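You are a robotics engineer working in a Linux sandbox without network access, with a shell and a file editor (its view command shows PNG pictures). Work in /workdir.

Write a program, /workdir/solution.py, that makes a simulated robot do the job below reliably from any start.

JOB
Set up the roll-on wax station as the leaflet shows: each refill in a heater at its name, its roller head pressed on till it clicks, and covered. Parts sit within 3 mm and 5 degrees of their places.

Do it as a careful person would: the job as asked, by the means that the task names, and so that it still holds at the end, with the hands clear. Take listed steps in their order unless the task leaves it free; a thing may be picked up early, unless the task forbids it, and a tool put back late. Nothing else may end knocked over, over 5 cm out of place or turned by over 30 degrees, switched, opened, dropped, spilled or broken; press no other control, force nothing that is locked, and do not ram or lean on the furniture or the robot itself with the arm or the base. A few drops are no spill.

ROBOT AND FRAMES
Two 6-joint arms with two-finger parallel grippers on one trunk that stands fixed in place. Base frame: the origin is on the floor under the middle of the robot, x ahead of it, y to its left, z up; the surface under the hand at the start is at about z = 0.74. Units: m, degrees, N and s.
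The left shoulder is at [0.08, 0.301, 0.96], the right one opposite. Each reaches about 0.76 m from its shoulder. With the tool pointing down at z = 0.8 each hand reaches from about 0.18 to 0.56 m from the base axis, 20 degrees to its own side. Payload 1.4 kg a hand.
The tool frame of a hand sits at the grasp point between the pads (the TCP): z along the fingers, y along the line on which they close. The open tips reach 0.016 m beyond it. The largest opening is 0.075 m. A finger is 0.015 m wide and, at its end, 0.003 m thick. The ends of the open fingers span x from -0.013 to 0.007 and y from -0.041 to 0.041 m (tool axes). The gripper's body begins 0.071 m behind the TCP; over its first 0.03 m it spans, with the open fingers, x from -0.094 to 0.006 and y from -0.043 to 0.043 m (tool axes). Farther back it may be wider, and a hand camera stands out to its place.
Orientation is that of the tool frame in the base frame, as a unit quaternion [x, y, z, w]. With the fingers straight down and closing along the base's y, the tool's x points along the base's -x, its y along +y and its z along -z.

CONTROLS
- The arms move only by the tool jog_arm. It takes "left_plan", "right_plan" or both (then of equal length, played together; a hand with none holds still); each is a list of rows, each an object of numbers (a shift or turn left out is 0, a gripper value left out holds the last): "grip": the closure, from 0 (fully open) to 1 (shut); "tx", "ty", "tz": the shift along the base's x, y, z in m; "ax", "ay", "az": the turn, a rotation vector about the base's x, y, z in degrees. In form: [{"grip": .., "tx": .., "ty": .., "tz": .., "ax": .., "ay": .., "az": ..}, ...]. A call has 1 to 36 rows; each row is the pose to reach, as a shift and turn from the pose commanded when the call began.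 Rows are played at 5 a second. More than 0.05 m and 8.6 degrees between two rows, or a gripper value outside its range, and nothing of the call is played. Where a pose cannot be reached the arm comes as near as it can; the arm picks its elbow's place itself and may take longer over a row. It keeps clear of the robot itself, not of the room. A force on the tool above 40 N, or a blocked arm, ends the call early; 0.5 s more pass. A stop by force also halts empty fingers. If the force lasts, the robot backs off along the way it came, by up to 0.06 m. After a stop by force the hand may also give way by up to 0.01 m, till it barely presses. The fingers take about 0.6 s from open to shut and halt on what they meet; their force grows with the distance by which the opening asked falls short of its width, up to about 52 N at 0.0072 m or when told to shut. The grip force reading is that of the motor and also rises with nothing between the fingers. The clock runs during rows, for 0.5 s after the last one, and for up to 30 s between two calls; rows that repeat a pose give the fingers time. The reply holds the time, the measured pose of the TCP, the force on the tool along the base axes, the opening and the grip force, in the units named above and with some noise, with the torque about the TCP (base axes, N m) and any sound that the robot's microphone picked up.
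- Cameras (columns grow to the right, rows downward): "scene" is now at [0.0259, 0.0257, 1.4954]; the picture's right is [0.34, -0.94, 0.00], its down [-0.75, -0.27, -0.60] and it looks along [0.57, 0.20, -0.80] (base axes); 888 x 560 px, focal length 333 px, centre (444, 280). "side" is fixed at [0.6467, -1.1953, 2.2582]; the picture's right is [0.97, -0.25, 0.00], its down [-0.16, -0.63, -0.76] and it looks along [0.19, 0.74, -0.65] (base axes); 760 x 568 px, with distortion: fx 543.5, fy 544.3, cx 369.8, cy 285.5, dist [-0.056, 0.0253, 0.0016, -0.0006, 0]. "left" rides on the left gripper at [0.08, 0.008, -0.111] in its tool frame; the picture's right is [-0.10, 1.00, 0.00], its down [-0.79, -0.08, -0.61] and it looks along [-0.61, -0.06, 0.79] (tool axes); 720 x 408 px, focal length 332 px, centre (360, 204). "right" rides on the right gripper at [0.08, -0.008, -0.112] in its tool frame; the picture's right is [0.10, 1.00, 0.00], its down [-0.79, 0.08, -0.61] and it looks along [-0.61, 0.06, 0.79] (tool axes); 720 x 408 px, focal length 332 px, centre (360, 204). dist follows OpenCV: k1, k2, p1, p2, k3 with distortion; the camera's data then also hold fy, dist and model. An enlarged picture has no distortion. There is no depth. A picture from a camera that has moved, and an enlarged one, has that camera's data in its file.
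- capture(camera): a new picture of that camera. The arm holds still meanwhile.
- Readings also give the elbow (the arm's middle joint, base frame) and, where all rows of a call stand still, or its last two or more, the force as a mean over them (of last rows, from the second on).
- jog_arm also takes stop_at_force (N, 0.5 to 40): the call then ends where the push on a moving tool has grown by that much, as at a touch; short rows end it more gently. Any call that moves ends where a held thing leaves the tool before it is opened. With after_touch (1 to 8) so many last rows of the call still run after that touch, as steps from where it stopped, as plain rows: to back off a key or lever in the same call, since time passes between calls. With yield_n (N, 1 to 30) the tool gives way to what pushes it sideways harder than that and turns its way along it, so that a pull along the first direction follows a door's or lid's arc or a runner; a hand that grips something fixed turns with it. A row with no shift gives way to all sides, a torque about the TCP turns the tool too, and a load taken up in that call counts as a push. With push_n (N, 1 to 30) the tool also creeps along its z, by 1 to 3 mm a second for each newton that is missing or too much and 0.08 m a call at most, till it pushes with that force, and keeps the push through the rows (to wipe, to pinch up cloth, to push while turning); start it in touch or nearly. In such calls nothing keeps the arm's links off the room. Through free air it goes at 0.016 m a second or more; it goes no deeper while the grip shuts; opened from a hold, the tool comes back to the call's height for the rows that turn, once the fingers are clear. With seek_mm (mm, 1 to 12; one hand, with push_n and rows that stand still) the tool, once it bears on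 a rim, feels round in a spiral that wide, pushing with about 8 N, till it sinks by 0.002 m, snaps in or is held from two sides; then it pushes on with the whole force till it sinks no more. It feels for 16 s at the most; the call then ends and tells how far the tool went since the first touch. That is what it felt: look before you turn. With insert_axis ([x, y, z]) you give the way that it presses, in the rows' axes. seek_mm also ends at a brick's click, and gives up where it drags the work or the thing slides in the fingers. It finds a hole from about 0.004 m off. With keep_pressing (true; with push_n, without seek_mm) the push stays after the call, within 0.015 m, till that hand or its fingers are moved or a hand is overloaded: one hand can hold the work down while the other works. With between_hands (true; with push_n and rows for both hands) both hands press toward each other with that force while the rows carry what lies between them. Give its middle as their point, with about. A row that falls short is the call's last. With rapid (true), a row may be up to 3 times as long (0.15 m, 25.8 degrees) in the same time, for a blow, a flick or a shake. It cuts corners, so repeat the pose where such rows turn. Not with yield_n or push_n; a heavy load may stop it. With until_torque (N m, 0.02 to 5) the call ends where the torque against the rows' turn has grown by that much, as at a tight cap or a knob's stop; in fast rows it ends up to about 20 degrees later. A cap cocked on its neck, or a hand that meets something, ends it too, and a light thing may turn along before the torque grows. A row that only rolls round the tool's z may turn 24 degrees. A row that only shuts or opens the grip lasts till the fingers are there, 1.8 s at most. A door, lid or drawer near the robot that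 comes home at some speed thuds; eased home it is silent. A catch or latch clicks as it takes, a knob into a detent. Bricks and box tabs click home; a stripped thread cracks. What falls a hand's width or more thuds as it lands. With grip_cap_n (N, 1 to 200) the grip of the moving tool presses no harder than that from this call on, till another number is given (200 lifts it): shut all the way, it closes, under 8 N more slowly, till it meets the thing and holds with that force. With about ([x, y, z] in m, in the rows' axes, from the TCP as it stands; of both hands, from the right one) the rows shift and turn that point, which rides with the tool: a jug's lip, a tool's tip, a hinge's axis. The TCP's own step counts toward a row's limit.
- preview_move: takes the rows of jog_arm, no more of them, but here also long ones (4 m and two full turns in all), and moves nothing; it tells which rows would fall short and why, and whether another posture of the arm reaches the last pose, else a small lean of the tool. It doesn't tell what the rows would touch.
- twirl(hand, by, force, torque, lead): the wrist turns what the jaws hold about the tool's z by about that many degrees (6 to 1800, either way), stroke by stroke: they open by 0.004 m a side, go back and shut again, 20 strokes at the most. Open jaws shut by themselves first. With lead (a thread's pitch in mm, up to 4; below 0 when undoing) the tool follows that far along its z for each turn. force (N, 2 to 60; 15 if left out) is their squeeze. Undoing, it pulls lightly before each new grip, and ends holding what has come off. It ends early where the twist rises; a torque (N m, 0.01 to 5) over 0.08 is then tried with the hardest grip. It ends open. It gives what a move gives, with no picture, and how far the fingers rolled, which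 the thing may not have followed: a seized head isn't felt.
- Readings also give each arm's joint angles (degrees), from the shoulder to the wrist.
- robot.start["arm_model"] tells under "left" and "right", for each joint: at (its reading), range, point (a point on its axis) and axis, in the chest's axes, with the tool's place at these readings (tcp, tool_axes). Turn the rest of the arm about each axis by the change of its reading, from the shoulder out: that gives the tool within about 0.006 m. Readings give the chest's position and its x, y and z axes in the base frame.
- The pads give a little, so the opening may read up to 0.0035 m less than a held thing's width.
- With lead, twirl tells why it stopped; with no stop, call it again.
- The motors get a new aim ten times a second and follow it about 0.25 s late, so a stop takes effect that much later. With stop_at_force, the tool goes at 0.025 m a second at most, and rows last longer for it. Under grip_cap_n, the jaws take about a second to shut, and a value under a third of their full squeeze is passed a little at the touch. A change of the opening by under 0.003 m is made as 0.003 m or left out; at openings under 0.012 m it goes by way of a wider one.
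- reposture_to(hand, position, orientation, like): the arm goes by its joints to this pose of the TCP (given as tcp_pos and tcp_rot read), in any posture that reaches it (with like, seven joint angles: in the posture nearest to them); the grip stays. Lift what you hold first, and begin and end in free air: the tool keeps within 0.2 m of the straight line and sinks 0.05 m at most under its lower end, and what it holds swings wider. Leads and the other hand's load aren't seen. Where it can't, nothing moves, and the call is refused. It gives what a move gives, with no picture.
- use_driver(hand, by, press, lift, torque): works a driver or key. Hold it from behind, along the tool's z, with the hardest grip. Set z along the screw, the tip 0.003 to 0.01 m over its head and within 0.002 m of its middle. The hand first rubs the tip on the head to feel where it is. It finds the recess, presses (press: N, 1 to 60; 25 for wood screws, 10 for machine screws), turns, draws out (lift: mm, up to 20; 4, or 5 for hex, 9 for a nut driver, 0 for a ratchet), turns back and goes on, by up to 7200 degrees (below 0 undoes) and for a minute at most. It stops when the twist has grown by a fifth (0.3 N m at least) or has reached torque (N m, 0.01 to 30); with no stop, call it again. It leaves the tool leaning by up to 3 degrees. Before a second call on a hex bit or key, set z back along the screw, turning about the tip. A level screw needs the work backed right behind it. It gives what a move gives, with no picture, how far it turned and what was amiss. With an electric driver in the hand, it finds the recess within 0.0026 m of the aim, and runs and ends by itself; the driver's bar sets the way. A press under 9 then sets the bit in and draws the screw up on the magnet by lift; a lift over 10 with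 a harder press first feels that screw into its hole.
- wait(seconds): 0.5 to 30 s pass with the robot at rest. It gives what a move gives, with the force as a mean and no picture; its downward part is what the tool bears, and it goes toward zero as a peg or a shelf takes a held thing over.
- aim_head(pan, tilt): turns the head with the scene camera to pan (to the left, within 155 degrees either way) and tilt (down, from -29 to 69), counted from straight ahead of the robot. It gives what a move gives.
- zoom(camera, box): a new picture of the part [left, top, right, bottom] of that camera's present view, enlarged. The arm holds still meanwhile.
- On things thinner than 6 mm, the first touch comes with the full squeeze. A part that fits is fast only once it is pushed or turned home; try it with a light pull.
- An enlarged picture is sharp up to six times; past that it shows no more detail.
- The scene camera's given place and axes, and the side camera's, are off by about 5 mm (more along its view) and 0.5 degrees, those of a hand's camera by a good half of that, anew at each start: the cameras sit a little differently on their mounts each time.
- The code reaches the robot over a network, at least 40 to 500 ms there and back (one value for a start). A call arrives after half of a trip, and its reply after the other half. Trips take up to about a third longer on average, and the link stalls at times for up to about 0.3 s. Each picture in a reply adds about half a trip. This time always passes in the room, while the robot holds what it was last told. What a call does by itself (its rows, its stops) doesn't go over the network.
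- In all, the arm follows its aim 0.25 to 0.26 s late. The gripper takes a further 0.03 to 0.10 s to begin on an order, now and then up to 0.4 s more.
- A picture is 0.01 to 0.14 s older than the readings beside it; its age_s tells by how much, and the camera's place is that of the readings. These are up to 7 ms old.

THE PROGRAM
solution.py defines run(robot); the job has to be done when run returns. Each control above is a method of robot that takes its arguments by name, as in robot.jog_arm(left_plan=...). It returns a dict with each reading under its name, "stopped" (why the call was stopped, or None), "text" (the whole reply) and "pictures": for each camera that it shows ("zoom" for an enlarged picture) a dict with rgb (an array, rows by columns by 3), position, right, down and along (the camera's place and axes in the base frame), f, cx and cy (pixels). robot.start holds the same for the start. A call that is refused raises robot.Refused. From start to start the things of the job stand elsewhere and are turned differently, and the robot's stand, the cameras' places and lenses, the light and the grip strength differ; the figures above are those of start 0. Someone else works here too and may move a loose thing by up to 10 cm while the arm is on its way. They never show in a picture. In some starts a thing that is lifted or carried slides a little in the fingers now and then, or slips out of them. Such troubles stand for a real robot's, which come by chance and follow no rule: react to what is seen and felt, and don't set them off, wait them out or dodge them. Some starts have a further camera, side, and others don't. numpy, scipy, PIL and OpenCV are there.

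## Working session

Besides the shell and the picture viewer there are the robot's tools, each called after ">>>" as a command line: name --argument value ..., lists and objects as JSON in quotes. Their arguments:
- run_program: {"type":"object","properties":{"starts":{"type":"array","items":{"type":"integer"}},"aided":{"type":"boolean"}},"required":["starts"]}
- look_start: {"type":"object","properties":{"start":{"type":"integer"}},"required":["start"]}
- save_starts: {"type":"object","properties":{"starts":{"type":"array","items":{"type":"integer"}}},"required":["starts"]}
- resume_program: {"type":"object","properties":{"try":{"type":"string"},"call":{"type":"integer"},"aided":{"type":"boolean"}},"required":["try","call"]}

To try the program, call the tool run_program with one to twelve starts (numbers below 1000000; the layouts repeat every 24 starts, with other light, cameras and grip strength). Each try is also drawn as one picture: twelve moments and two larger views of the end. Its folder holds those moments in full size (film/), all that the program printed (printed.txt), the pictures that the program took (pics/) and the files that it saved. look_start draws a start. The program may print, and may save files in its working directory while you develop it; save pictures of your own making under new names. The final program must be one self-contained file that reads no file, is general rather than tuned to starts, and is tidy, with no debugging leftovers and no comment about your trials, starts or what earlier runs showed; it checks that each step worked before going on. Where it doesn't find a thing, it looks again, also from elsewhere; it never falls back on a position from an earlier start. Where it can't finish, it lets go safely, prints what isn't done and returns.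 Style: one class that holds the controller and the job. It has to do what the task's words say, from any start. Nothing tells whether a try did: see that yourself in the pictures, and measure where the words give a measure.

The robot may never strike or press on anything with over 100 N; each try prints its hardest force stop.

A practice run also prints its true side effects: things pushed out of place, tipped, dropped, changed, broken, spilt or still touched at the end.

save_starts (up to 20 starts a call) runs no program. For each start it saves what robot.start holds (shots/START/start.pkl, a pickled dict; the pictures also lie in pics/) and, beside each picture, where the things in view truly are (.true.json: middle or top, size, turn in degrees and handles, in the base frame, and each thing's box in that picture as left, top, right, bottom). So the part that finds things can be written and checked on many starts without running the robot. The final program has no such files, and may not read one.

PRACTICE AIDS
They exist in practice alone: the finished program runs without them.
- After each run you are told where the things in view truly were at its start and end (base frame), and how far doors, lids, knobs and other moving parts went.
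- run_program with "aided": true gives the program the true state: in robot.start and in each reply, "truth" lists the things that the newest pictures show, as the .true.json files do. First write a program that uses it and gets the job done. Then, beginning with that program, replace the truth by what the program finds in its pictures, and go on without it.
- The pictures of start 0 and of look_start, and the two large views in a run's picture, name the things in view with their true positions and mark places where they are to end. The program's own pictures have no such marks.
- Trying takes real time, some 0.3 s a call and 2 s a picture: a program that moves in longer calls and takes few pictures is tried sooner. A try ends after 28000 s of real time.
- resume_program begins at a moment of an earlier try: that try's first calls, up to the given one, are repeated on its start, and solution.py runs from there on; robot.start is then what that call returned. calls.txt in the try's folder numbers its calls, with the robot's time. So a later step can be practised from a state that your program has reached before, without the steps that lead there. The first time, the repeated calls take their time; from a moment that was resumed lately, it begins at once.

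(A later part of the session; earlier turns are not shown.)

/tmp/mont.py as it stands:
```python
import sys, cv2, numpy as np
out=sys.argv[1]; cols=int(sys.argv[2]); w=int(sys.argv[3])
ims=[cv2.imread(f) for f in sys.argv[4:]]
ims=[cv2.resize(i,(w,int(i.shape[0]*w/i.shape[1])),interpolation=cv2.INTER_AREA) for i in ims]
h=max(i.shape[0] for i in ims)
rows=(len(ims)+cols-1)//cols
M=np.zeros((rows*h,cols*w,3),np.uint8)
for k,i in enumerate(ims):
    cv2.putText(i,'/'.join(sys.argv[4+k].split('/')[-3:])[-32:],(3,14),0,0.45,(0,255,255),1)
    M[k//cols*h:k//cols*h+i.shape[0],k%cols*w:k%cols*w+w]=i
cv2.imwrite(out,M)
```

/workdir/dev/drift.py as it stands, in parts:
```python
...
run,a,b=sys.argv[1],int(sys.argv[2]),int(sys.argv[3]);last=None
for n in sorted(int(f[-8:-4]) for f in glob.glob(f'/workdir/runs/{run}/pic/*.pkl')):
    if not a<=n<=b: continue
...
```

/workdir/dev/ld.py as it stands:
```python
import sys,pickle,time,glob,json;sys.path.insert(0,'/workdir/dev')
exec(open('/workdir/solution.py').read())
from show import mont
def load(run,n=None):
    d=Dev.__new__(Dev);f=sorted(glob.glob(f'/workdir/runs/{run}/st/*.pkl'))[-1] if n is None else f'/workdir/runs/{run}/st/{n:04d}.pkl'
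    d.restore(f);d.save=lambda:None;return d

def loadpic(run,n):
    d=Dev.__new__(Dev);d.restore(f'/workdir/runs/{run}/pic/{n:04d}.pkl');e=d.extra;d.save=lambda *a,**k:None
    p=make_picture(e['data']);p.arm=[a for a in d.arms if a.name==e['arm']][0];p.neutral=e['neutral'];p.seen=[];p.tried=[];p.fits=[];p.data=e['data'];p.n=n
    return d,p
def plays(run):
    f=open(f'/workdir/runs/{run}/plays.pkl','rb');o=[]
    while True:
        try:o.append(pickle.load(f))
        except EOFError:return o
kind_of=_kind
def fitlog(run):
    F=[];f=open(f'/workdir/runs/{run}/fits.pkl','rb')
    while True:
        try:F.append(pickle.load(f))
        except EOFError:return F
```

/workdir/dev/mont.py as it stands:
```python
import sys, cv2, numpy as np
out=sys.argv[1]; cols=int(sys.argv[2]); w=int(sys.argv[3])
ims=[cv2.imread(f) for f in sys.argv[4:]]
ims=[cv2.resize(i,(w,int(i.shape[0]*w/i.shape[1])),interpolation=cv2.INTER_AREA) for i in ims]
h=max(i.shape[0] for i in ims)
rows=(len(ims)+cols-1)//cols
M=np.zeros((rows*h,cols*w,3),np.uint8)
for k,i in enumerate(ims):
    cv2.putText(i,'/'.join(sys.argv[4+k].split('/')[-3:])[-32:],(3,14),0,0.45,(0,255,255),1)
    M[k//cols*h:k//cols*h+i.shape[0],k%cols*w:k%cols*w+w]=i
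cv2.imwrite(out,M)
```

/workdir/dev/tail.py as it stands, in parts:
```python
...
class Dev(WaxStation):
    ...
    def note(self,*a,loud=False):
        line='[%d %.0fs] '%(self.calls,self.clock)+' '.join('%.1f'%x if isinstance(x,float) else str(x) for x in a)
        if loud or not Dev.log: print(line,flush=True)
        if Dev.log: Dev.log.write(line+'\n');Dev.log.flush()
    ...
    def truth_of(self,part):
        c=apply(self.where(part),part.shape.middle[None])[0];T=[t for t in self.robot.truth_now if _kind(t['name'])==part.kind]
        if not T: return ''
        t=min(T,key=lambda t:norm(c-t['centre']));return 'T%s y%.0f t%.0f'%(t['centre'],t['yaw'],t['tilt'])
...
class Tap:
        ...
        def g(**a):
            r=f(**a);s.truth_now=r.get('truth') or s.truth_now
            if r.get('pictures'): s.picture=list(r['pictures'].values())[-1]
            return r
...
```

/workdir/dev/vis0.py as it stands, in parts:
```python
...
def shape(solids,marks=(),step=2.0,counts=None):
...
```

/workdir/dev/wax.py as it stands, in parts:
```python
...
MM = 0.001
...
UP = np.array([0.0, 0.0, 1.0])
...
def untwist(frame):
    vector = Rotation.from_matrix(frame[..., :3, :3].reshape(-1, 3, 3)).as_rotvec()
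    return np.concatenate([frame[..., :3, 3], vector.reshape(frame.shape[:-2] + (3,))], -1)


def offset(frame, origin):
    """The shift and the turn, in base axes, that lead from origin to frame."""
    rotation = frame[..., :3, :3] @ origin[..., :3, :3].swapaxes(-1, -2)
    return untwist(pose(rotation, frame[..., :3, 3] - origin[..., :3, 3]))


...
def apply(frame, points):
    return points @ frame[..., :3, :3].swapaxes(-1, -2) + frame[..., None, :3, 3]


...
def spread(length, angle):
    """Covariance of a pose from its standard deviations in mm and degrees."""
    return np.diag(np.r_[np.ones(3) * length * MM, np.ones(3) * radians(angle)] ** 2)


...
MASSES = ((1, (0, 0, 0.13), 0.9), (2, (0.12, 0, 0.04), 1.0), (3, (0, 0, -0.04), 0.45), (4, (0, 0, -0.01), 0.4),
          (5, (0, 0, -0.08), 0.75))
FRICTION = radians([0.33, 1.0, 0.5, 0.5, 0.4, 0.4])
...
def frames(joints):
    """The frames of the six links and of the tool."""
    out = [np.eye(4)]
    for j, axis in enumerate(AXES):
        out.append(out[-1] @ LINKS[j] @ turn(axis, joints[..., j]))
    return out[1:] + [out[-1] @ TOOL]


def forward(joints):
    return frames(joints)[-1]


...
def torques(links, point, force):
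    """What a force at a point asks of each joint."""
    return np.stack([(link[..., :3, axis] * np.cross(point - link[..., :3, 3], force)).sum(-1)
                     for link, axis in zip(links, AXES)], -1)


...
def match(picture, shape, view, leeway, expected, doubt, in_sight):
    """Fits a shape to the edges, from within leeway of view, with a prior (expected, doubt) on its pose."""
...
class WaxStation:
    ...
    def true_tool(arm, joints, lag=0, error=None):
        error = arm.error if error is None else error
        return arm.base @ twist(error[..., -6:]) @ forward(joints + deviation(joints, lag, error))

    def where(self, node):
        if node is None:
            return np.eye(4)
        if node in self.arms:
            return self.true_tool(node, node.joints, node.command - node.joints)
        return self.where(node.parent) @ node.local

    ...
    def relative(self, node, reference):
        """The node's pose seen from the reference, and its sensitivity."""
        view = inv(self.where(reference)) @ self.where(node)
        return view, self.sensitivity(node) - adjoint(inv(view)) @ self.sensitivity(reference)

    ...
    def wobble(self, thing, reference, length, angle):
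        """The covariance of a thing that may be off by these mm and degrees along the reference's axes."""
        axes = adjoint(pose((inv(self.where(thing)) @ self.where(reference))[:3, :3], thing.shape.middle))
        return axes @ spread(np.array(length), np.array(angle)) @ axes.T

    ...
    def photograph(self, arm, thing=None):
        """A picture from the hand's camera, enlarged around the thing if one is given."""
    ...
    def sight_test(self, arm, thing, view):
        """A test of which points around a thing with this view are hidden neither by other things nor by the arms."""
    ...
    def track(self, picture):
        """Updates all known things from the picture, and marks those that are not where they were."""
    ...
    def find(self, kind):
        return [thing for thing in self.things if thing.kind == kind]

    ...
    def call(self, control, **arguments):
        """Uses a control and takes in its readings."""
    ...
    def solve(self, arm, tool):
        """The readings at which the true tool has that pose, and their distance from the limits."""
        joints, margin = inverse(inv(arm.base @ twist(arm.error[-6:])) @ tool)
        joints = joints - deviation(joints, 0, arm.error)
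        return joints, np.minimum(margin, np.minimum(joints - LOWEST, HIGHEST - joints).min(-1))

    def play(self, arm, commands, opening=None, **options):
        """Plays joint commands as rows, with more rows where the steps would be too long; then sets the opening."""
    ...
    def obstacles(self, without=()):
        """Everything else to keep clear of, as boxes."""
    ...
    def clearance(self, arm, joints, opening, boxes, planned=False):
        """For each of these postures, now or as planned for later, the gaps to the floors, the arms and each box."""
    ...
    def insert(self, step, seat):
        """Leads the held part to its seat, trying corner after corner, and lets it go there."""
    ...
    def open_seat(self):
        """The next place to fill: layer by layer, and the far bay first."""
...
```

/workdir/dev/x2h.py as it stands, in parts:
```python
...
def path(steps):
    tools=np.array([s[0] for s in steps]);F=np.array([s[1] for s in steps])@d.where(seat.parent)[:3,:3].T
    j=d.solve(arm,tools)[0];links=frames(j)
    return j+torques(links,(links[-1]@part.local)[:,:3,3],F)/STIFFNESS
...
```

View /tmp/m.png

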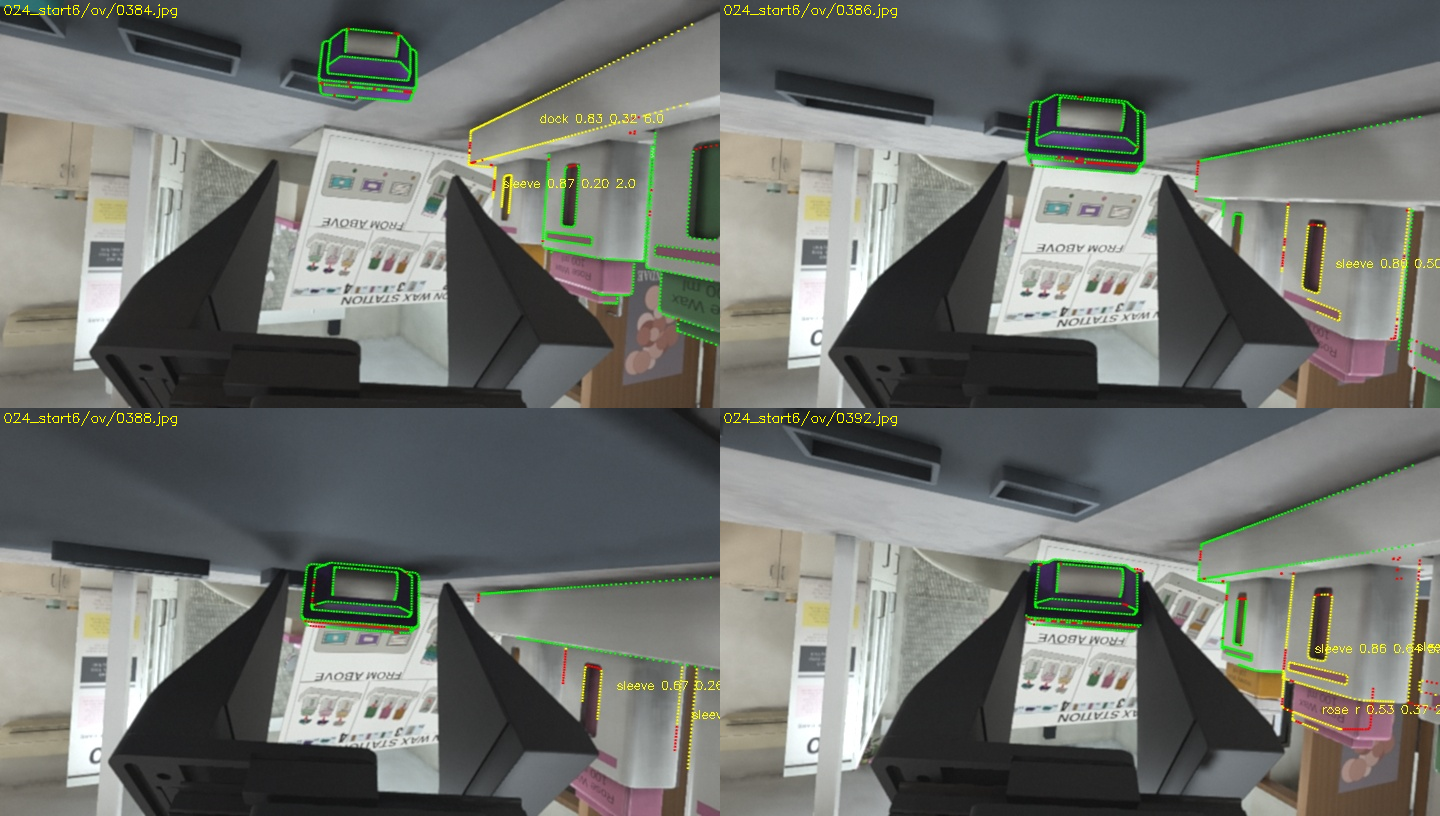

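```bash
cd /workdir; grep -E "pic (327|330|358|359|361|362) " runs/024_start4/log.txt | cut -c1-400; python3 dev/mont.py /tmp/m.png 2 720 runs/024_start4/ov/0327.jpg runs/024_start4/ov/0358.jpg runs/024_start4/ov/0359.jpg runs/024_start4/ov/0361.jpg
```

```text
      pic 327 left: +rose 0.92/0.49/0.7; +slee 0.86/0.52/3.2; slee 0.86/0.52/1.1; slee 0.86/0.41/6.1; +slee 0.86/0.41/1.7; +wide 0.89/0.68/1.6
      pic 330 left: +rose 0.92/0.50/4.3; rose 0.92/0.50/1.5; +slee 0.86/0.49/3.0; slee 0.86/0.49/1.1; +slee 0.87/0.41/2.6; slee 0.87/0.40/0.6; +wide 0.93/1.00/1.6
      pic 358 right: +boar 0.94/0.58/3.7; +aloe 0.88/0.48/2.9; rose 0.63/0.61/3.6; +slee 0.81/0.45/2.9; slee 0.83/0.46/1.4; +medi 0.80/0.86/1.1; medi 0.63/0.87/0.7; +wide 0.74/0.74/3.2; wide 0.74/0.74/1.2; +cove 0.81/0.94/2.7; cove 0.83/0.94/1.3; cove 0.81/0.72/2.7; +cove 0.89/0.72/1.1
      pic 359 left: +aloe 0.87/0.36/3.2; aloe 0.90/0.36/2.0; rose 0.86/0.50/7.4; +rose 0.90/0.49/2.6; +slee 0.84/0.31/2.7; slee 0.84/0.30/0.9; +medi 0.85/0.78/2.2; medi 0.85/0.79/1.4; +wide 0.92/1.00/3.2
      pic 361 right: +boar 0.95/0.47/3.2; +aloe 0.90/0.55/2.4; rose 0.83/0.38/2.2; +medi 0.76/0.86/1.5; medi 0.60/0.88/3.6; wide 0.69/1.00/1.3; wide 0.69/0.99/0.3
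      pic 362 left: +aloe 0.87/0.41/2.6; aloe 0.88/0.41/1.5; rose 0.90/0.49/5.4; +rose 0.91/0.49/1.2; +slee 0.85/0.50/2.2; slee 0.84/0.42/0.8; +slee 0.87/0.37/4.3; slee 0.87/0.37/0.7; +medi 0.83/0.78/1.3; medi 0.82/0.78/0.5; +wide 0.90/1.00/2.1
```

View /tmp/m.png

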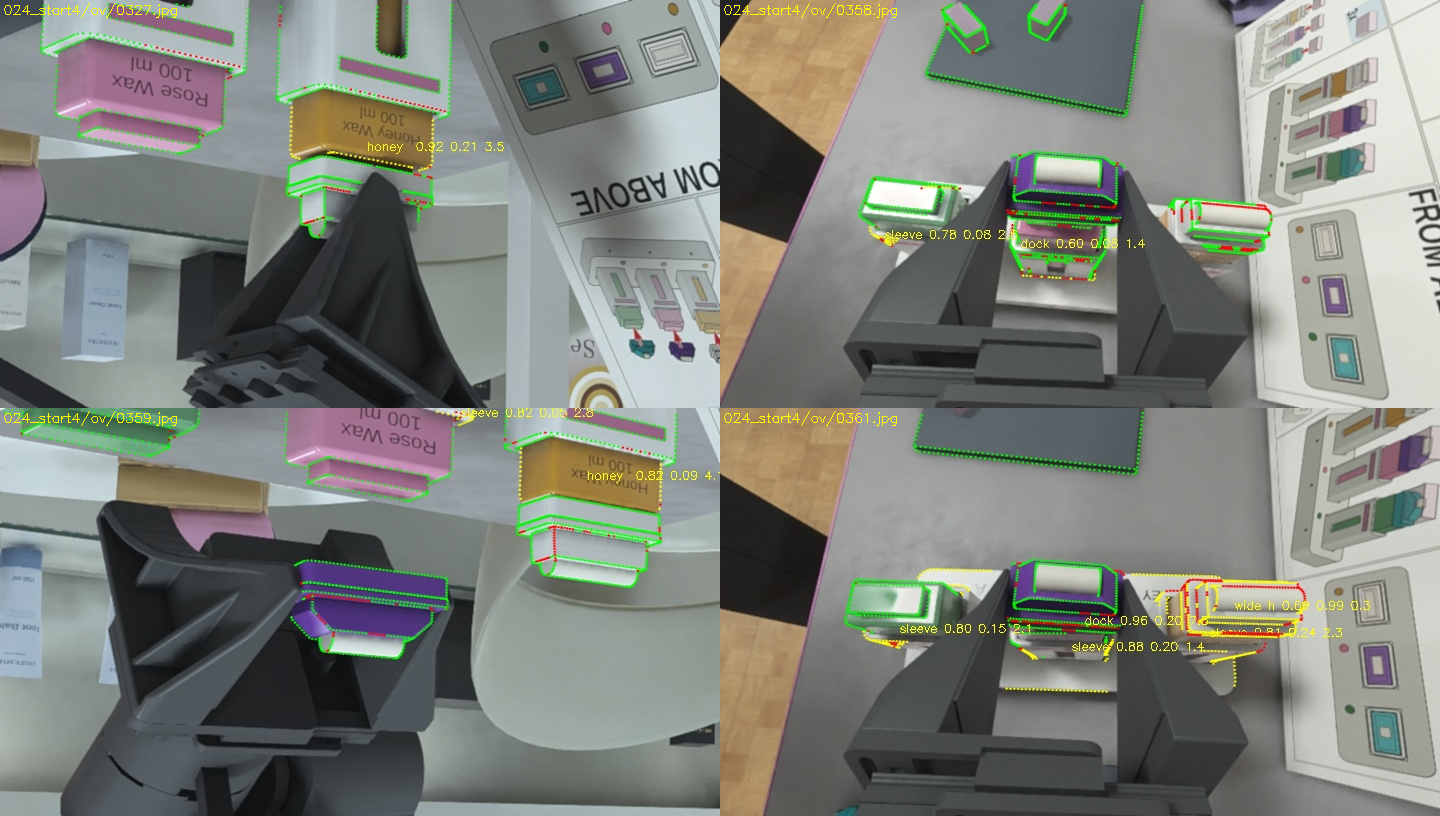

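```bash
cd /workdir; grep -v "      pic" runs/024_start6/log.txt | grep -v "adopt?" | awk -F'[][ ]' '$2>=148 && $2<=172' | cut -c1-190;  grep "adopt?" runs/024_start6/log.txt | awk -F'[][ ]' '$2>=420 && $2<=450' | cut -c1-100; python3 dev/mont.py /tmp/m.png 2 640 runs/024_start6/ov/0166.jpg runs/024_start6/ov/0167.jpg runs/024_start6/ov/0169.jpg runs/024_start6/ov/0170.jpg 2>&1 | tail -1; ls runs/024_start6/ov | awk '$1>"0158" && $1<"0180"' | tr '\n' ' '; ls runs/024_start6/ov | awk '$1>"0420" && $1<"0450"' | tr '\n' ' '
```

```text
[148 351s] plan sleeve [40.  8. 76.] up 0.0 right FINAL cost 1.5 w59 tilt pick 50 put -40
[158 371s] grasp [ 1.3  0.4 -0.5] [-0.   0.4 -0.3] 58.8
[163 378s]    hover [-0.2 -5.9 54. ] [-1.4 -0.4  0.2] lag [-0.1  0.7  0.5  0.1 -1.5 -0.1] T[0.388, -0.122, 0.857] y-162 t1
[170 385s]    ready [1.6 inf 0.3 0.2] [5.  7.9] [-4.4 -1.1 35.8] [-8.1  5.  -0.6] lag [ 0.5  0.5  0.5  0.1 -1.2 -0.5] T[0.391, -0.13, 0.838] y-163 t14
[171 389s] STOP stopped in row 17 (right hand): the force on the tool passed its limit at 40 N (the readings are from after th
[171 389s] TROUBLE the right arm was stopped in row 17 (right hand): the force on the tool passed its limit at 40 N (the readings are from after the stop); the commanded pose is now the meas
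[171 389s] SETBACK the right arm was stopped in row 17 (right hand): the force on the tool passed its limit at 40 N (the readings are from after the stop); the commanded pose is now the meas
[172 390s] plan sleeve [ 39. -13.  81.] up 1.0 right FINAL cost 1.9 w59 tilt pick -29 put -35
[432 790s] adopt? dock [ 46. -10.  76.] 0.88 0.53 c0.59 up1.0
[434 794s] adopt? dock [ 46. -10.  76.] 0.77 0.49 c0.45 up1.0
[436 802s] adopt? dock [48. 47. 76.] 0.70 0.15 c0.49 up1.0
[438 806s] adopt? dock [51. 40. 76.] 0.54 0.39 c0.12 up1.0
[440 813s] adopt? dock [ 47. -10.  76.] 0.80 0.45 c0.44 up1.0
[442 819s] adopt? dock [ 47. -10.  76.] 0.89 0.50 c0.57 up1.0
[444 824s] adopt? dock [46. -9. 76.] 0.83 0.28 c0.51 up1.0
[446 830s] adopt? dock [46. -9. 76.] 0.81 0.17 c0.47 up1.0
[448 836s] adopt? dock [ 47. -10.  76.] 0.79 0.35 c0.45 up1.0
AttributeError: 'NoneType' object has no attribute 'shape'
0160.jpg 0162.jpg 0163.jpg 0165.jpg 0166.jpg 0176.jpg 0177.jpg 0179.jpg 0420.jpg 0423.jpg 0424.jpg 0426.jpg 0427.jpg 0429.jpg 0430.jpg 0432.jpg 0434.jpg 0436.jpg 0438.jpg 0440.jpg 0442.jpg 0444.jpg 0446.jpg 0448.jpg 
```

```bash
cd /workdir; export OMP_NUM_THREADS=1; python3 dev/mont.py /tmp/m.png 2 640 runs/024_start6/ov/0162.jpg runs/024_start6/ov/0165.jpg runs/024_start6/ov/0166.jpg runs/024_start6/ov/0176.jpg; python3 - <<'E'
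import sys;sys.path.insert(0,'/workdir/dev')
from ld import *
for p in plays('024_start6'):
    if 160<=p['n']<=176: print(p['n'],p['who'][-3:],len(p['path']),np.degrees(p['path'][-1]),np.degrees(p['path'][-1]-p['q']),p['F'])
E
```

```text
161 ['insert', 'go_above', 'follow'] 25 [ 48.2  46.6 -14.7  -9.3 -34.7  49.3] [-0.2  0.9  0.4  0.4 -1.4 -0. ] [1.7, 3.0, -0.5]
164 ['insert', 'glide', 'follow'] 4 [ 46.   36.3  -0.9 -24.6 -30.3  52.5] [-0.2 -1.2  0.3  0.1 -0.2  0.4] [2.5, 4.0, -2.2]
167 ['advance', 'insert', 'settle'] 2 [ 44.1  32.8   2.3 -28.5 -26.3  56.1] [-0.3 -1.4  0.4 -0.1 -0.1  0.3] [4.0, 5.2, -2.0]
168 ['advance', 'insert', 'settle'] 2 [ 44.1  32.8   1.3 -27.5 -27.1  56.1] [-0.2 -1.4 -0.7  0.7 -0.9  0.2] [-0.7, 0.6, -2.1]
169 ['advance', 'insert', 'settle'] 2 [ 44.8  32.8   1.1 -27.3 -27.6  55.3] [ 0.2 -1.2 -0.3  0.5 -1.3 -0.4] [2.2, 2.6, -1.8]
170 ['advance', 'insert', 'settle'] 2 [ 44.8  35.1   2.3 -28.5 -28.   55.3] [ 0.5  0.5  0.5  0.1 -1.2 -0.5] [-2.4, -3.2, -0.4]
171 ['insert', 'bear', 'follow'] 28 [ 47.2  47.1  -8.2 -21.5 -28.8  51.9] [ 2.2  8.6 -9.8  8.1 -0.9 -3.5] [-0.3, -1.1, -1.0]
172 ['lift', 'glide', 'follow'] 6 [ 44.7  33.4  -4.3 -19.6 -27.9  55.7] [-0.  -1.  -1.3  1.5 -0.3  0.2] [0.5, 0.1, -3.0]
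173 ['park', 'travel', 'follow'] 21 [-48.1 -10.9  15.  -18.8  43.4  69.3] [-0.1 -0.6 -0.1 -0.   1.5  0.3] [1.1, -0.5, -0.2]
175 ['insert', 'go_above', 'follow'] 22 [ 47.2  43.1 -12.5 -11.9 -31.1  52. ] [ 0.4  1.  -1.1  1.  -1.5 -0.5] [-3.6, -6.3, -1.8]
```

View /tmp/m.png

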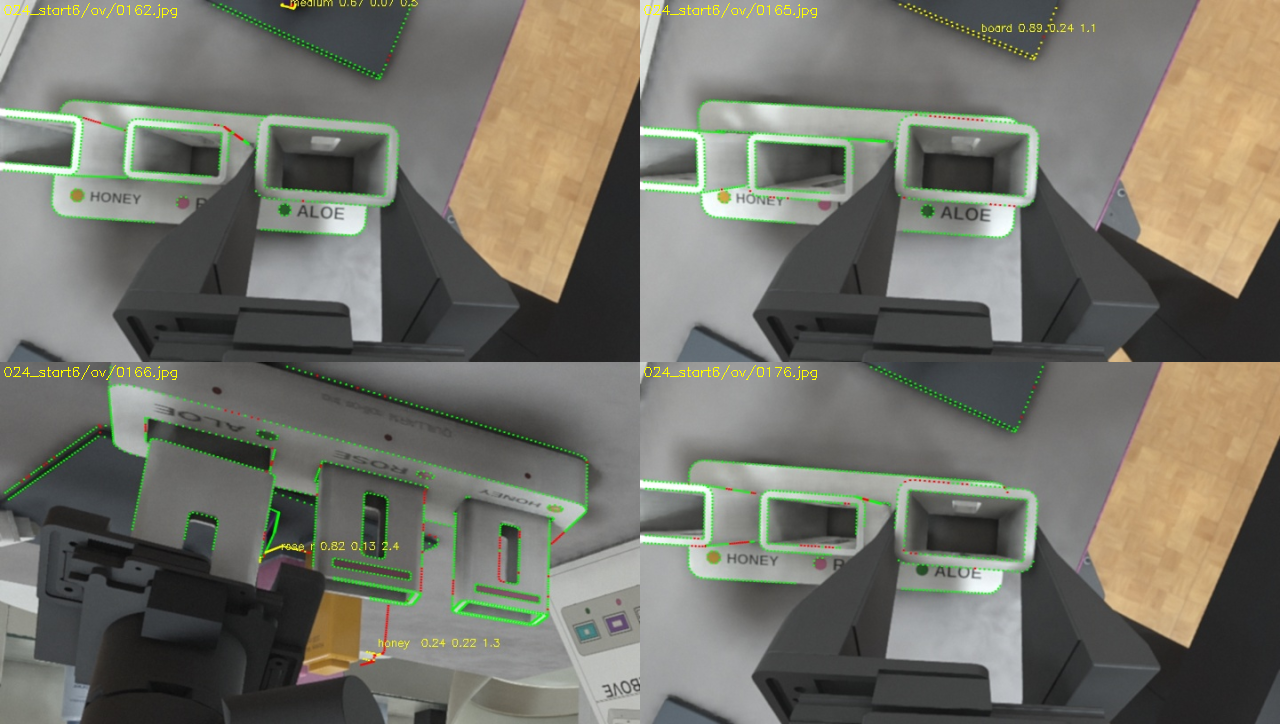

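```bash
cd /workdir; export OMP_NUM_THREADS=1; python3 - <<'E'
import sys;sys.path.insert(0,'/workdir/dev')
from ld import *
d,p=loadpic('024_start6',166);d.track(p);arm=d.arms[1];seat=d.open_seat();S=inv(d.where(seat.parent)@seat.local)
P=[p for p in plays('024_start6') if p['n']==171][0]
boxes=d.obstacles()
for i,q in enumerate(P['path'][::3]):
    f=untwist(S@d.true_tool(arm,q)@arm.load.local);g=d.clearance(arm,q[None],arm.opening,boxes,planned=True)[0]
    print(3*i,f[:3]/MM,np.degrees(f[3:]),np.degrees(q),'gap %.0f col %d'%(g.min()/MM,g.argmin()))
print(arm.load.local.round(3), P['F'],P['T'])
E
grep -n "^171\|^170\|^172" runs/024_start6/calls.txt | cut -c1-250
```

```text
0 [-1.6  1.2 33.3] [  7.6  10.2 179.5] [ 44.8  35.1   2.3 -28.5 -28.   55.3] gap 30 col 9
3 [ 0.4 -1.6 20.8] [  6.9  11.4 179.2] [ 44.8  36.1   3.4 -30.6 -27.1  55.3] gap 27 col 9
6 [ 6.3 -2.7 20.8] [  5.5  13.1 178.7] [ 44.5  35.3   4.2 -30.4 -25.7  55.5] gap 31 col 9
9 [ 9.8  6.5 26.2] [  4.9  11.7 178.9] [ 43.9  34.2   5.1 -29.7 -26.4  56.2] gap 35 col 9
12 [16.2 11.8 26.2] [  3.4  10.7 179. ] [ 43.7  33.8   6.1 -29.2 -26.6  56.4] gap 39 col 9
15 [17.5  8.5 16. ] [  0.1   6.3 179.3] [ 45.1  38.7   2.  -26.1 -27.8  54.7] gap 34 col 9
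18 [16.3  7.3 12.7] [ -2.9   1.2 179.6] [ 46.2  43.4  -3.3 -21.5 -29.4  53.1] gap 30 col 9
21 [10.9  1.5  7.2] [ -3.4  -0.4 179.5] [ 46.9  46.7  -7.3 -19.6 -29.9  52. ] gap 24 col 9
24 [ 6.6 -4.7  4.3] [ -2.1   1.4 179.4] [ 47.   46.9  -7.7 -20.5 -29.2  51.9] gap 21 col 9
27 [ 1.4 -9.9  2.3] [ -0.6   2.8 179.4] [ 47.2  47.1  -8.2 -21.5 -28.8  51.9] gap 19 col 9
[[-0.  -0.8  0.6 -0. ]
 [-1.   0.  -0.   0. ]
 [ 0.  -0.6 -0.8  0.1]
 [ 0.   0.   0.   1. ]] [-0.3, -1.1, -1.0] [-0.07, -0.02, 0.02]
170:170 384.9 s jog_arm
171:171 388.9 s jog_arm
172:172 390.4 s jog_arm
```

```bash
cd /workdir; export OMP_NUM_THREADS=1; grep -v "      pic" runs/024_start6/log.txt | grep -v "adopt?" | awk -F'[][ ]' '$2>=173 && $2<=212' | cut -c1-190; python3 - <<'E'
import sys;sys.path.insert(0,'/workdir/dev')
from ld import *
for p in plays('024_start6'):
    if 176<=p['n']<=205 and 'bear' in p['who']: print(p['n'],p['who'][-3:],len(p['path']),np.degrees(p['path'][-1]),np.degrees(p['path'][-1]-p['q']),p['F'])
E
python3 dev/ready.py sleeve 024_start6 | cut -c1-150
```

```text
[174 397s] anchored [ 0.1  0.1 -0.  -0.  -0.5 -0.1] clock: 397.2
[177 402s]    hover [ 0.6 -1.2 53.4] [-1.4 -0.8 -0.5] lag [ 0.4  0.7 -0.8  0.7 -1.6 -0.5] T[0.385, -0.127, 0.855] y-163 t6
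[184 409s]    ready [1.5 inf 0.1 0.2] [5.  7.9] [-4.  -1.1 40.3] [-8.1  5.2 -0.6] lag [ 0.4 -1.5 -0.5  1.  -1.4 -0.4] T[0.39, -0.135, 0.843] y-165 t6
[185 415s]    blind [10.9  9.1 24.3] [ 1.8 -2.2 -0.4] lag [ 0.3  1.6 -0.5 -4.6  2.1  0. ] T[0.382, -0.139, 0.829] y-164 t6
[187 415s]    straight [11.4 10.4 24.1] [ 2.7 -2.5 -1.3] lag [ 0.3  1.5 -0.3 -4.8  2.  -0. ] T[0.382, -0.139, 0.829] y-164 t6
[195 422s]    ready [1.5 inf 1.6 0.2] [ 5.  -7.9] [-2.5 -0.4 37.7] [7.5 4.8 0. ] lag [-0.3  0.6  0.   1.1 -1.7 -0.2] T[0.385, -0.123, 0.842] y-162 t12
[196 428s]    blind [ 1.6 -1.4 22.5] [ 0.8 -0.5  1.3] lag [-0.8  1.6  0.2 -2.6  1.7 -0.2] T[0.387, -0.127, 0.827] y-162 t5
[198 428s]    straight [ 1.8 -2.3 22.6] [ 0.4 -0.7  0.9] lag [-0.7  1.6  0.2 -2.7  1.6 -0.2] T[0.387, -0.127, 0.827] y-162 t5
[205 434s]    ready [1.5 inf 1.6 1.7] [-5.   7.9] [ 3.4 -3.5 37.5] [-8.5 -5.1  0.2] lag [-0.1  0.9 -0.8  1.1 -1.1  0.3] T[0.391, -0.131, 0.839] y-161 t12
[206 440s]    blind [ 3.7 -0.1  6. ] [-1.  -0.7 -1. ] lag [ 0.6  0.7 -0.1  0.8  0.5 -0.2] T[0.388, -0.126, 0.806] y-163 t3
[208 440s]    straight [ 7.7 -1.8  5.6] [-1.2 -1.3 -1.4] lag [ 0.6  0.5  0.3  0.6  0.3 -0.3] T[0.388, -0.126, 0.806] y-163 t3
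[209 442s]    down [ 7.1 -0.9  4.4] [-0.3 -1.3 -0.2] lag [ 0.1  1.5  0.5 -2.1 -1.3  0.4] T[0.388, -0.127, 0.805] y-162 t3
[212 446s]    sits? [-0.6 -0.1  0.2] [-0.   0.2] T[0.39, -0.126, 0.804] y-162 t0
[212 446s] plan honey refill [ 55. -28.  74.] up 1.0 right FINAL cost 0.9 w25 tilt pick 29 put 30
185 ['insert', 'bear', 'follow'] 28 [ 49.4  51.4 -11.3 -17.4 -35.   45.2] [ 0.3  1.6 -0.5 -4.6  2.1  0. ] [-2.0, -3.8, 4.3]
196 ['insert', 'bear', 'follow'] 28 [ 48.9  49.8  -9.  -19.5 -35.7  47.5] [-0.8  1.6  0.2 -2.6  1.7 -0.2] [-2.8, -0.3, 5.5]
== 024_start6
93 sle on dock l59 40 lean [ 5. -8.] aside [3.8 1.9] err [ 0.3 -1.5] z 1.0 yaw -0.1 tilt 7/8 -> 0.807
117 sle on dock l35 -25 lean [-5. -8.] aside [2.5 1.4] err [0.4 1.1] z 0.8 yaw -0.8 tilt 10/9 -> 0.805
166 sle on dock r59 -40 lean [5. 8.] aside [4.4 1.1] err [ 0.5 -0.7] z 1.7 yaw -0.9 tilt 6/10 -> None
180 sle on dock r59 -35 lean [5. 8.] aside [4.  1.1] err [0.7 2.1] z 1.9 yaw 0.4 tilt 16/12 -> 0.829
191 sle on dock r59 -35 lean [ 5. -8.] aside [ 2.5 -0.4] err [-0.  -1.4] z -0.7 yaw -0.6 tilt 8/11 -> 0.827
202 sle on dock r59 -35 lean [-5.  8.] aside [3.4 3.5] err [0.2 1.8] z 1.6 yaw -1.0 tilt 5/6 -> 0.806
```

```bash
cd /workdir; export OMP_NUM_THREADS=1; cat > dev/lagfit.py <<'E'
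import sys;sys.path.insert(0,'/workdir/dev')
from ld import *
np.set_printoptions(precision=2,suppress=True)
for run in sys.argv[1:]:
  for arm in ('left','right'):
    P=[p for p in plays(run) if p['arm']==arm and not p['stopped'] and 'follow' in p['who'] and 'bear' not in p['who'] and len(p['path'])>3]
    q=np.array([p['q'] for p in P]);lag=np.degrees([p['path'][-1]-p['q'] for p in P]);links=frames(q)
    W=sum(torques(links, links[j][..., :3, :] @ np.r_[place, 1], -9.8 * mass * UP) * (np.arange(6) <= j) for j, place, mass in MASSES)
    L=torques(links,links[-1][:,:3,3],-9.8*UP)*np.array([{'sleeve':1}.get(p['load'],0) for p in P])[:,None]
    R=torques(links,links[-1][:,:3,3],-9.8*UP)*np.array([('refill' in (p['load'] or '')) for p in P])[:,None]
    mv=np.degrees([p['path'][-1]-p['path'][-4] for p in P]);mono=np.array([np.sign(p['path'][-1]-p['path'][-2])*np.sign(p['path'][-1]-p['path'][-4])>=0 for p in P])
    out=[]
    for j in range(6):
        ok=(abs(mv[:,j])>1.2)&mono[:,j]&(abs(lag[:,j])<3);s=np.sign(mv[ok,j])
        A=np.c_[s,W[ok,j],L[ok,j],R[ok,j],np.ones(ok.sum())];x=np.linalg.solve(A.T@A+1e-3*np.eye(5),A.T@lag[ok,j])
        out.append('J%d f%.2f g%.2f c%.2f sd%.2f>%.2f'%(j+1,x[0],x[1],x[4],np.std(lag[ok,j]-s*np.degrees(FRICTION[j])),np.std(A@x-lag[ok,j])))
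    print(run[-6:],arm[0],' | '.join(out))
E
python3 dev/lagfit.py 024_start1 024_start3 024_start4 024_start6 024_start7
```

```text
start1 l J1 f0.26 g0.00 c0.03 sd0.12>0.10 | J2 f0.87 g-0.03 c0.25 sd0.43>0.26 | J3 f0.56 g-0.29 c1.48 sd0.47>0.44 | J4 f0.73 g0.10 c-0.06 sd0.61>0.37 | J5 f0.48 g0.31 c-0.09 sd0.15>0.12 | J6 f0.32 g0.00 c0.06 sd0.19>0.18
start1 r J1 f0.28 g0.00 c-0.01 sd0.09>0.08 | J2 f0.91 g-0.03 c0.23 sd0.32>0.27 | J3 f0.57 g-0.09 c0.20 sd0.40>0.39 | J4 f0.51 g0.14 c0.06 sd0.39>0.36 | J5 f0.47 g-0.29 c0.04 sd0.44>0.42 | J6 f0.35 g-0.00 c-0.01 sd0.18>0.17
start3 l J1 f0.24 g0.00 c0.03 sd0.13>0.09 | J2 f0.95 g-0.03 c0.25 sd0.38>0.35 | J3 f0.52 g-0.10 c0.40 sd0.54>0.52 | J4 f0.62 g0.07 c-0.04 sd0.50>0.44 | J5 f0.55 g-0.30 c-0.02 sd0.28>0.18 | J6 f0.34 g0.00 c-0.02 sd0.21>0.20
start3 r J1 f0.25 g0.00 c-0.06 sd0.14>0.11 | J2 f0.89 g-0.03 c0.27 sd0.39>0.31 | J3 f0.46 g0.03 c-0.37 sd0.46>0.46 | J4 f0.64 g0.07 c0.12 sd0.47>0.39 | J5 f0.53 g-0.43 c0.00 sd0.26>0.14 | J6 f0.32 g-0.00 c0.12 sd0.23>0.21
start4 l J1 f0.41 g0.00 c-0.04 sd0.15>0.13 | J2 f0.85 g-0.04 c0.26 sd0.47>0.41 | J3 f0.34 g-0.31 c1.59 sd0.60>0.53 | J4 f0.55 g0.68 c-0.41 sd0.65>0.56 | J5 f0.43 g-0.23 c0.04 sd0.18>0.15 | J6 f0.37 g0.00 c0.09 sd0.20>0.19
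start4 r J1 f0.27 g0.00 c-0.02 sd0.15>0.14 | J2 f0.96 g-0.00 c0.05 sd0.42>0.38 | J3 f0.53 g-0.05 c-0.01 sd0.56>0.56 | J4 f0.52 g0.04 c0.01 sd0.51>0.46 | J5 f0.46 g-0.33 c0.06 sd0.30>0.24 | J6 f0.34 g-0.00 c0.07 sd0.27>0.27
start6 l J1 f0.37 g0.00 c0.25 sd0.35>0.35 | J2 f0.92 g-0.04 c-0.05 sd0.58>0.54 | J3 f0.57 g0.07 c-0.20 sd0.63>0.61 | J4 f0.53 g-0.82 c-0.04 sd0.75>0.65 | J5 f0.64 g-0.53 c-0.36 sd0.66>0.56 | J6 f0.40 g-0.00 c-0.46 sd0.51>0.50
start6 r J1 f0.31 g0.00 c0.09 sd0.18>0.17 | J2 f0.89 g-0.04 c0.32 sd0.33>0.26 | J3 f0.56 g0.01 c-0.29 sd0.48>0.47 | J4 f0.52 g-0.12 c0.00 sd0.41>0.34 | J5 f0.68 g-0.10 c-0.00 sd0.39>0.16 | J6 f0.42 g-0.00 c-0.11 sd0.24>0.24
start7 l J1 f0.21 g0.00 c-0.00 sd0.16>0.11 | J2 f0.75 g0.01 c-0.06 sd0.50>0.41 | J3 f0.42 g0.25 c-1.38 sd0.57>0.54 | J4 f0.56 g-0.03 c0.13 sd0.49>0.44 | J5 f0.58 g0.00 c-0.04 sd0.24>0.17 | J6 f0.40 g0.00 c0.06 sd0.21>0.20
start7 r J1 f0.23 g0.00 c-0.04 sd0.15>0.12 | J2 f0.90 g-0.05 c0.53 sd0.41>0.31 | J3 f0.47 g0.02 c-0.24 sd0.54>0.54 | J4 f0.54 g0.17 c-0.06 sd0.47>0.45 | J5 f0.59 g-0.04 c-0.03 sd0.42>0.15 | J6 f0.33 g-0.00 c0.03 sd0.25>0.23
```

```bash
cd /workdir; export OMP_NUM_THREADS=1; cat > dev/lagfit2.py <<'E'
import sys;sys.path.insert(0,'/workdir/dev')
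from ld import *
np.set_printoptions(precision=2,suppress=True)
for run in sys.argv[1:]:
  for arm in ('left','right'):
    P=[p for p in plays(run) if p['arm']==arm and not p['stopped'] and 'follow' in p['who'] and 'bear' not in p['who'] and len(p['path'])>3]
    rows=[];y=[];J=[];N=[]
    for p in P:
        q=p['q'];lag=p['path'][-1]-q;mv=np.degrees(p['path'][-1]-p['path'][-4]);last=np.degrees(p['path'][-1]-p['path'][-2])
        Ji=inv(offset(forward(q+1e-5*np.eye(6)),forward(q)).T/1e-5)
        for j in range(6):
            if abs(mv[j])>1.2 and mv[j]*last[j]>0 and abs(lag[j])<radians(3):
                rows.append(np.r_[np.eye(6)[j]*np.sign(mv[j]),np.eye(6)[j]*np.sign(mv[j])*min(abs(last[j]),4),np.degrees(Ji[j,:3])*MM,Ji[j,3:],np.eye(6)[j]]);y.append(np.degrees(lag[j]));J.append(j);N.append(p['n'])
    A=np.array(rows);y=np.array(y);J=np.array(J);N=np.array(N)
    for part in (N<np.median(N),N>=np.median(N)):
        a=A[part];x=np.linalg.solve(a.T@a+np.diag([1e-3]*12+[.03]*3+[.3]*3+[1]*6),a.T@y[part]);r=a@x-y[part]
        print(run[-6:],arm[0],'f',x[:6],'v',x[6:12].round(1),'mm',x[12:15].round(1),'deg',x[15:18].round(1),'sd',np.array([r[J[part]==j].std() for j in range(6)]))
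E
python3 dev/lagfit2.py 024_start3 024_start4 024_start6
```

```text
start3 l f [0.2  0.96 0.47 0.47 0.51 0.21] v [ 0.  -0.   0.   0.1  0.1  0.1] mm [-0.3  0.6  0.4] deg [0.  0.1 0.1] sd [0.08 0.35 0.55 0.49 0.18 0.18]
start3 l f [0.2  1.13 0.37 0.46 0.66 0.11] v [ 0.  -0.2  0.   0.1  0.   0.1] mm [-0.6 -0.4  0.8] deg [-0.   0.2 -0.1] sd [0.09 0.33 0.48 0.43 0.22 0.15]
start3 r f [0.22 0.94 0.5  0.51 0.57 0.34] v [ 0.1 -0.  -0.   0.   0.   0. ] mm [0.4 0.1 0.1] deg [ 0.2 -0.   0. ] sd [0.09 0.39 0.54 0.49 0.23 0.19]
start3 r f [0.19 0.92 0.47 0.39 0.46 0.24] v [ 0.  -0.  -0.   0.1  0.1  0. ] mm [-0.5 -0.7  0.1] deg [-0.   0.1 -0.2] sd [0.11 0.29 0.33 0.33 0.14 0.21]
start4 l f [0.21 0.68 0.35 0.24 0.5  0.32] v [ 0.1  0.  -0.1  0.1 -0.   0. ] mm [-0.3 -0.9 -0.3] deg [ 0.  -0.  -0.1] sd [0.06 0.41 0.29 0.25 0.16 0.11]
start4 l f [0.39 1.11 0.73 0.59 0.22 0.05] v [ 0.  -0.2 -0.2 -0.   0.2  0.2] mm [ 0.4  0.9 -1.1] deg [-0.3  0.2  0.6] sd [0.12 0.45 0.53 0.7  0.16 0.16]
start4 r f [0.27 0.81 0.26 0.18 0.25 0.3 ] v [0.  0.1 0.2 0.2 0.2 0. ] mm [ 0.  -0.1 -0.2] deg [ 0.1 -0.  -0.1] sd [0.12 0.43 0.61 0.54 0.33 0.26]
start4 r f [0.34 0.98 0.32 0.46 0.38 0.27] v [-0.1 -0.   0.1  0.   0.1  0. ] mm [-0.3 -0.1 -0.8] deg [-0.1  0.1 -0. ] sd [0.16 0.34 0.43 0.4  0.16 0.23]
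start6 l f [0.14 0.85 0.39 0.67 0.66 0.32] v [ 0.1  0.1  0.1 -0.1 -0.1  0. ] mm [ 1.  -1.4  1.5] deg [-0.6 -0.1 -0.1] sd [0.16 0.55 0.57 0.72 0.29 0.3 ]
start6 l f [0.06 0.76 0.42 0.6  0.67 0.22] v [ 0.2  0.1  0.3 -0.1  0.   0.1] mm [ 1.1 -0.6  1.2] deg [-0.3 -0.4 -0.3] sd [0.29 0.38 0.53 0.47 0.45 0.34]
start6 r f [0.32 0.89 0.48 0.54 0.33 0.33] v [-0.   0.   0.   0.   0.2  0.1] mm [1.  0.3 1.4] deg [ 0.  -0.4  0.1] sd [0.13 0.3  0.45 0.44 0.24 0.23]
start6 r f [0.28 0.86 0.48 0.52 0.66 0.35] v [ 0.  -0.1  0.  -0.   0.   0. ] mm [0.6 1.1 0.8] deg [ 0.  -0.1  0. ] sd [0.15 0.26 0.38 0.33 0.16 0.22]
```

```bash
cd /workdir; cat > dev/x5.py <<'E'
f=open('/workdir/runs/024_start6/plays.pkl','rb')
while True:
    P=pickle.load(f)
    if P['n']==171: break
arm=d.arms[1];arm.command=P['path'][0];d.call('wait',seconds=0.5)
for k in range(1,22,3):
    r=d.play(arm,P['path'][k:k+3]);d.photograph(d.arms[0],arm.load)
    d.note(k+2,np.degrees(arm.command-arm.joints),r['right_ft_force'],r['right_torque'],d.truth_of(arm.load),loud=True)
E
echo "/workdir/runs/024_start6/pic/0166.pkl /workdir/dev/x5.py" > dev/resume.txt
```

```text
(no output)
```

>>> resume_program --try "024_start6" --call 170 --aided true

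```text
start 6: the program ran to its end; ended at 395 s after 15 calls; force stops 0; side effects: wax heater0 is still touched; picture: runs/025_start6/film.png
truly, at the start (base frame, m): wax heater dock middle [0.469, -0.094, 0.759], turned -163.0 degrees; heater sleeve middle [0.634, 0.122, 0.757], turned -100.0 degrees; honey wax refill middle [0.533, -0.289, 0.807], turned -92.0 degrees; roller cover middle [0.397, 0.279, 0.76], turned -134.0 degrees; heater sleeve middle [0.511, 0.242, 0.798], turned 0.0 degrees; rose wax refill middle [0.531, -0.374, 0.807], turned -92.0 degrees; roller cover middle [0.428, 0.196, 0.76], turned 116.0 degrees; heater sleeve middle [0.522, 0.152, 0.798], turned 69.0 degrees; aloe wax refill middle [0.529, -0.459, 0.807], turned -92.0 degrees; roller cover middle [0.361, 0.169, 0.76], turned -158.0 degrees; wide roller head middle [0.367, -0.453, 0.759], turned 76.0 degrees; medium roller head middle [0.47, -0.287, 0.759], turned -68.0 degrees; narrow roller head middle [0.462, -0.433, 0.759], turned -79.0 degrees; right wax station board middle [0.476, -0.372, 0.748], turned -92.0 degrees; left wax station board middle [0.488, 0.271, 0.744], turned -98.0 degrees
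truly, at the end (base frame, m): wax heater dock middle [0.468, -0.094, 0.759], turned -163.0 degrees; heater sleeve middle [0.39, -0.129, 0.811], turned -163.0 degrees; honey wax refill middle [0.533, -0.289, 0.807], turned -92.0 degrees; roller cover middle [0.397, 0.279, 0.76], turned -134.0 degrees; heater sleeve middle [0.551, -0.075, 0.804], turned 17.0 degrees; rose wax refill middle [0.531, -0.374, 0.807], turned -92.0 degrees; roller cover middle [0.428, 0.196, 0.76], turned 116.0 degrees; heater sleeve middle [0.469, -0.101, 0.804], turned 17.0 degrees; aloe wax refill middle [0.529, -0.459, 0.807], turned -92.0 degrees; roller cover middle [0.361, 0.169, 0.76], turned -158.0 degrees; wide roller head middle [0.367, -0.453, 0.759], turned 76.0 degrees; medium roller head middle [0.47, -0.287, 0.759], turned -68.0 degrees; narrow roller head middle [0.462, -0.433, 0.759], turned -79.0 degrees; right wax station board middle [0.476, -0.372, 0.748], turned -92.0 degrees; left wax station board middle [0.488, 0.271, 0.744], turned -98.0 degrees; wax station leaflet middle [0.786, -0.03, 0.873], turned -90.0 degrees
[169 387s] 3 [ 0.2  0.8  0.2 -0.1 -0.4 -0.2] [0.7, -0.1, 2.2] [0.04, 0.0, -0.01] T[0.389, -0.132, 0.828] y-163 t14
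[171 388s] 6 [ 0.1 -0.   1.1 -0.1  1.  -0.1] [2.3, 1.8, 1.8] [0.03, -0.05, 0.02] T[0.389, -0.132, 0.828] y-164 t14
[173 390s] 9 [-0.3 -0.9  0.8  1.3  0.3  0.2] [0.5, 0.6, -1.7] [0.01, -0.12, -0.02] T[0.388, -0.134, 0.825] y-163 t13
[175 391s] 12 [-0.2 -0.9  0.8  2.8  0.2  0.1] [1.5, 2.4, -0.7] [0.03, -0.12, -0.04] T[0.388, -0.137, 0.824] y-163 t14
[177 392s] 15 [ 0.2  1.1 -0.5  3.7 -0.2 -0.5] [-0.4, -2.6, -2.5] [0.11, -0.12, 0.04] T[0.389, -0.134, 0.819] y-163 t12
[179 394s] 18 [ 0.3  0.9 -0.4  3.5 -0.1 -0.9] [0.4, -3.2, 0.1] [0.09, -0.06, 0.03] T[0.389, -0.131, 0.814] y-163 t8
[181 395s] 21 [ 0.6  0.8 -0.3  2.   0.4 -1. ] [-0.1, -2.8, -1.8] [-0.02, -0.09, 0.09] T[0.39, -0.129, 0.811] y-163 t6
[181 395s] end [1, 1, 0] cpu 0.9
```

```bash
cd /workdir; export OMP_NUM_THREADS=1; cat > dev/depth.py <<'E'
import sys,re;sys.path.insert(0,'/workdir/dev')
from ld import *
from collections import defaultdict
S=defaultdict(list)
for run in sys.argv[1:]:
  for n in sorted(int(f[-8:-4]) for f in glob.glob(f'/workdir/runs/{run}/pic/*.pkl'))[25::2]:
    d,p=loadpic(run,n);d.track(p);mid=lambda t:apply(d.where(t),t.shape.middle[None])[0]
    def true(t):
        T=[x for x in d.extra['truth'] if kind_of(x['name'])==t.kind]
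        return min(T,key=lambda x:norm(mid(t)-x['centre'])) if T else None
    dock=d.find('dock')[0]
    if true(dock) is None: continue
    e0=mid(dock)-true(dock)['centre'];cam=d.where(p.arm.camera)
    for t in p.seen:
        if t.parent is None or t.parent is p.arm or true(t) is None: continue
        view=d.relative(t,p.arm.camera)[0];slack=d.wobble(t,None,10,3)
        f=match(p,t.shape,view,spread(.3,.2),view,slack,d.sight_test(p.arm,t,view))
        if not f or f.support<.75: continue
        c=apply(cam@f.view,t.shape.middle[None])[0];s=c-cam[:3,3];e=c-e0-true(t)['centre']
        rot=np.degrees(untwist(inv(view)@f.view)[3:])
        S[(t.kind.split()[-1] if 'refill' in t.kind else t.kind,'zoom' if p.focal>400 else 'wide')].append((100*e@s/(s@s),norm(s)*1000,f.shown,*rot))
for k in sorted(S):
    a=np.array(S[k]);print(k,len(a),'depth%% mean %.1f sd %.1f'%(a[:,0].mean(),a[:,0].std()),'dist %.0f shown %.2f'%tuple(a[:,1:3].mean(0)),'rot sd',a[:,3:].std(0))
E
time python3 dev/depth.py 024_start3 024_start5 024_start7 024_start4
```

```text
('cover', 'wide') 42 depth% mean -0.1 sd 1.5 dist 261 shown 0.69 rot sd [1.  0.7 1.1]
('cover', 'zoom') 79 depth% mean -0.2 sd 1.1 dist 612 shown 0.67 rot sd [0.7 1.  1. ]
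('medium head', 'wide') 99 depth% mean -1.3 sd 2.2 dist 198 shown 0.70 rot sd [1.5 0.8 0.7]
('medium head', 'zoom') 74 depth% mean -0.1 sd 0.6 dist 656 shown 0.77 rot sd [1.  0.6 0.8]
('narrow head', 'wide') 59 depth% mean -0.2 sd 2.0 dist 244 shown 0.45 rot sd [1.5 0.9 0.8]
('narrow head', 'zoom') 37 depth% mean -0.4 sd 1.0 dist 599 shown 0.58 rot sd [0.8 0.6 0.8]
('refill', 'wide') 123 depth% mean 0.3 sd 1.5 dist 274 shown 0.25 rot sd [1.  0.9 0.9]
('refill', 'zoom') 129 depth% mean 0.7 sd 0.9 dist 689 shown 0.39 rot sd [0.9 0.4 0.9]
('sleeve', 'wide') 259 depth% mean -0.9 sd 2.0 dist 320 shown 0.44 rot sd [0.9 1.1 1. ]
('sleeve', 'zoom') 218 depth% mean -0.3 sd 0.6 dist 689 shown 0.55 rot sd [0.8 0.4 0.5]
('wide head', 'wide') 86 depth% mean -1.2 sd 1.9 dist 197 shown 0.72 rot sd [1.8 1.4 1.5]
('wide head', 'zoom') 52 depth% mean -0.4 sd 0.7 dist 683 shown 0.87 rot sd [1.6 0.4 0.7]
real	3m46.549s
user	3m32.646s
sys	0m2.430s
```

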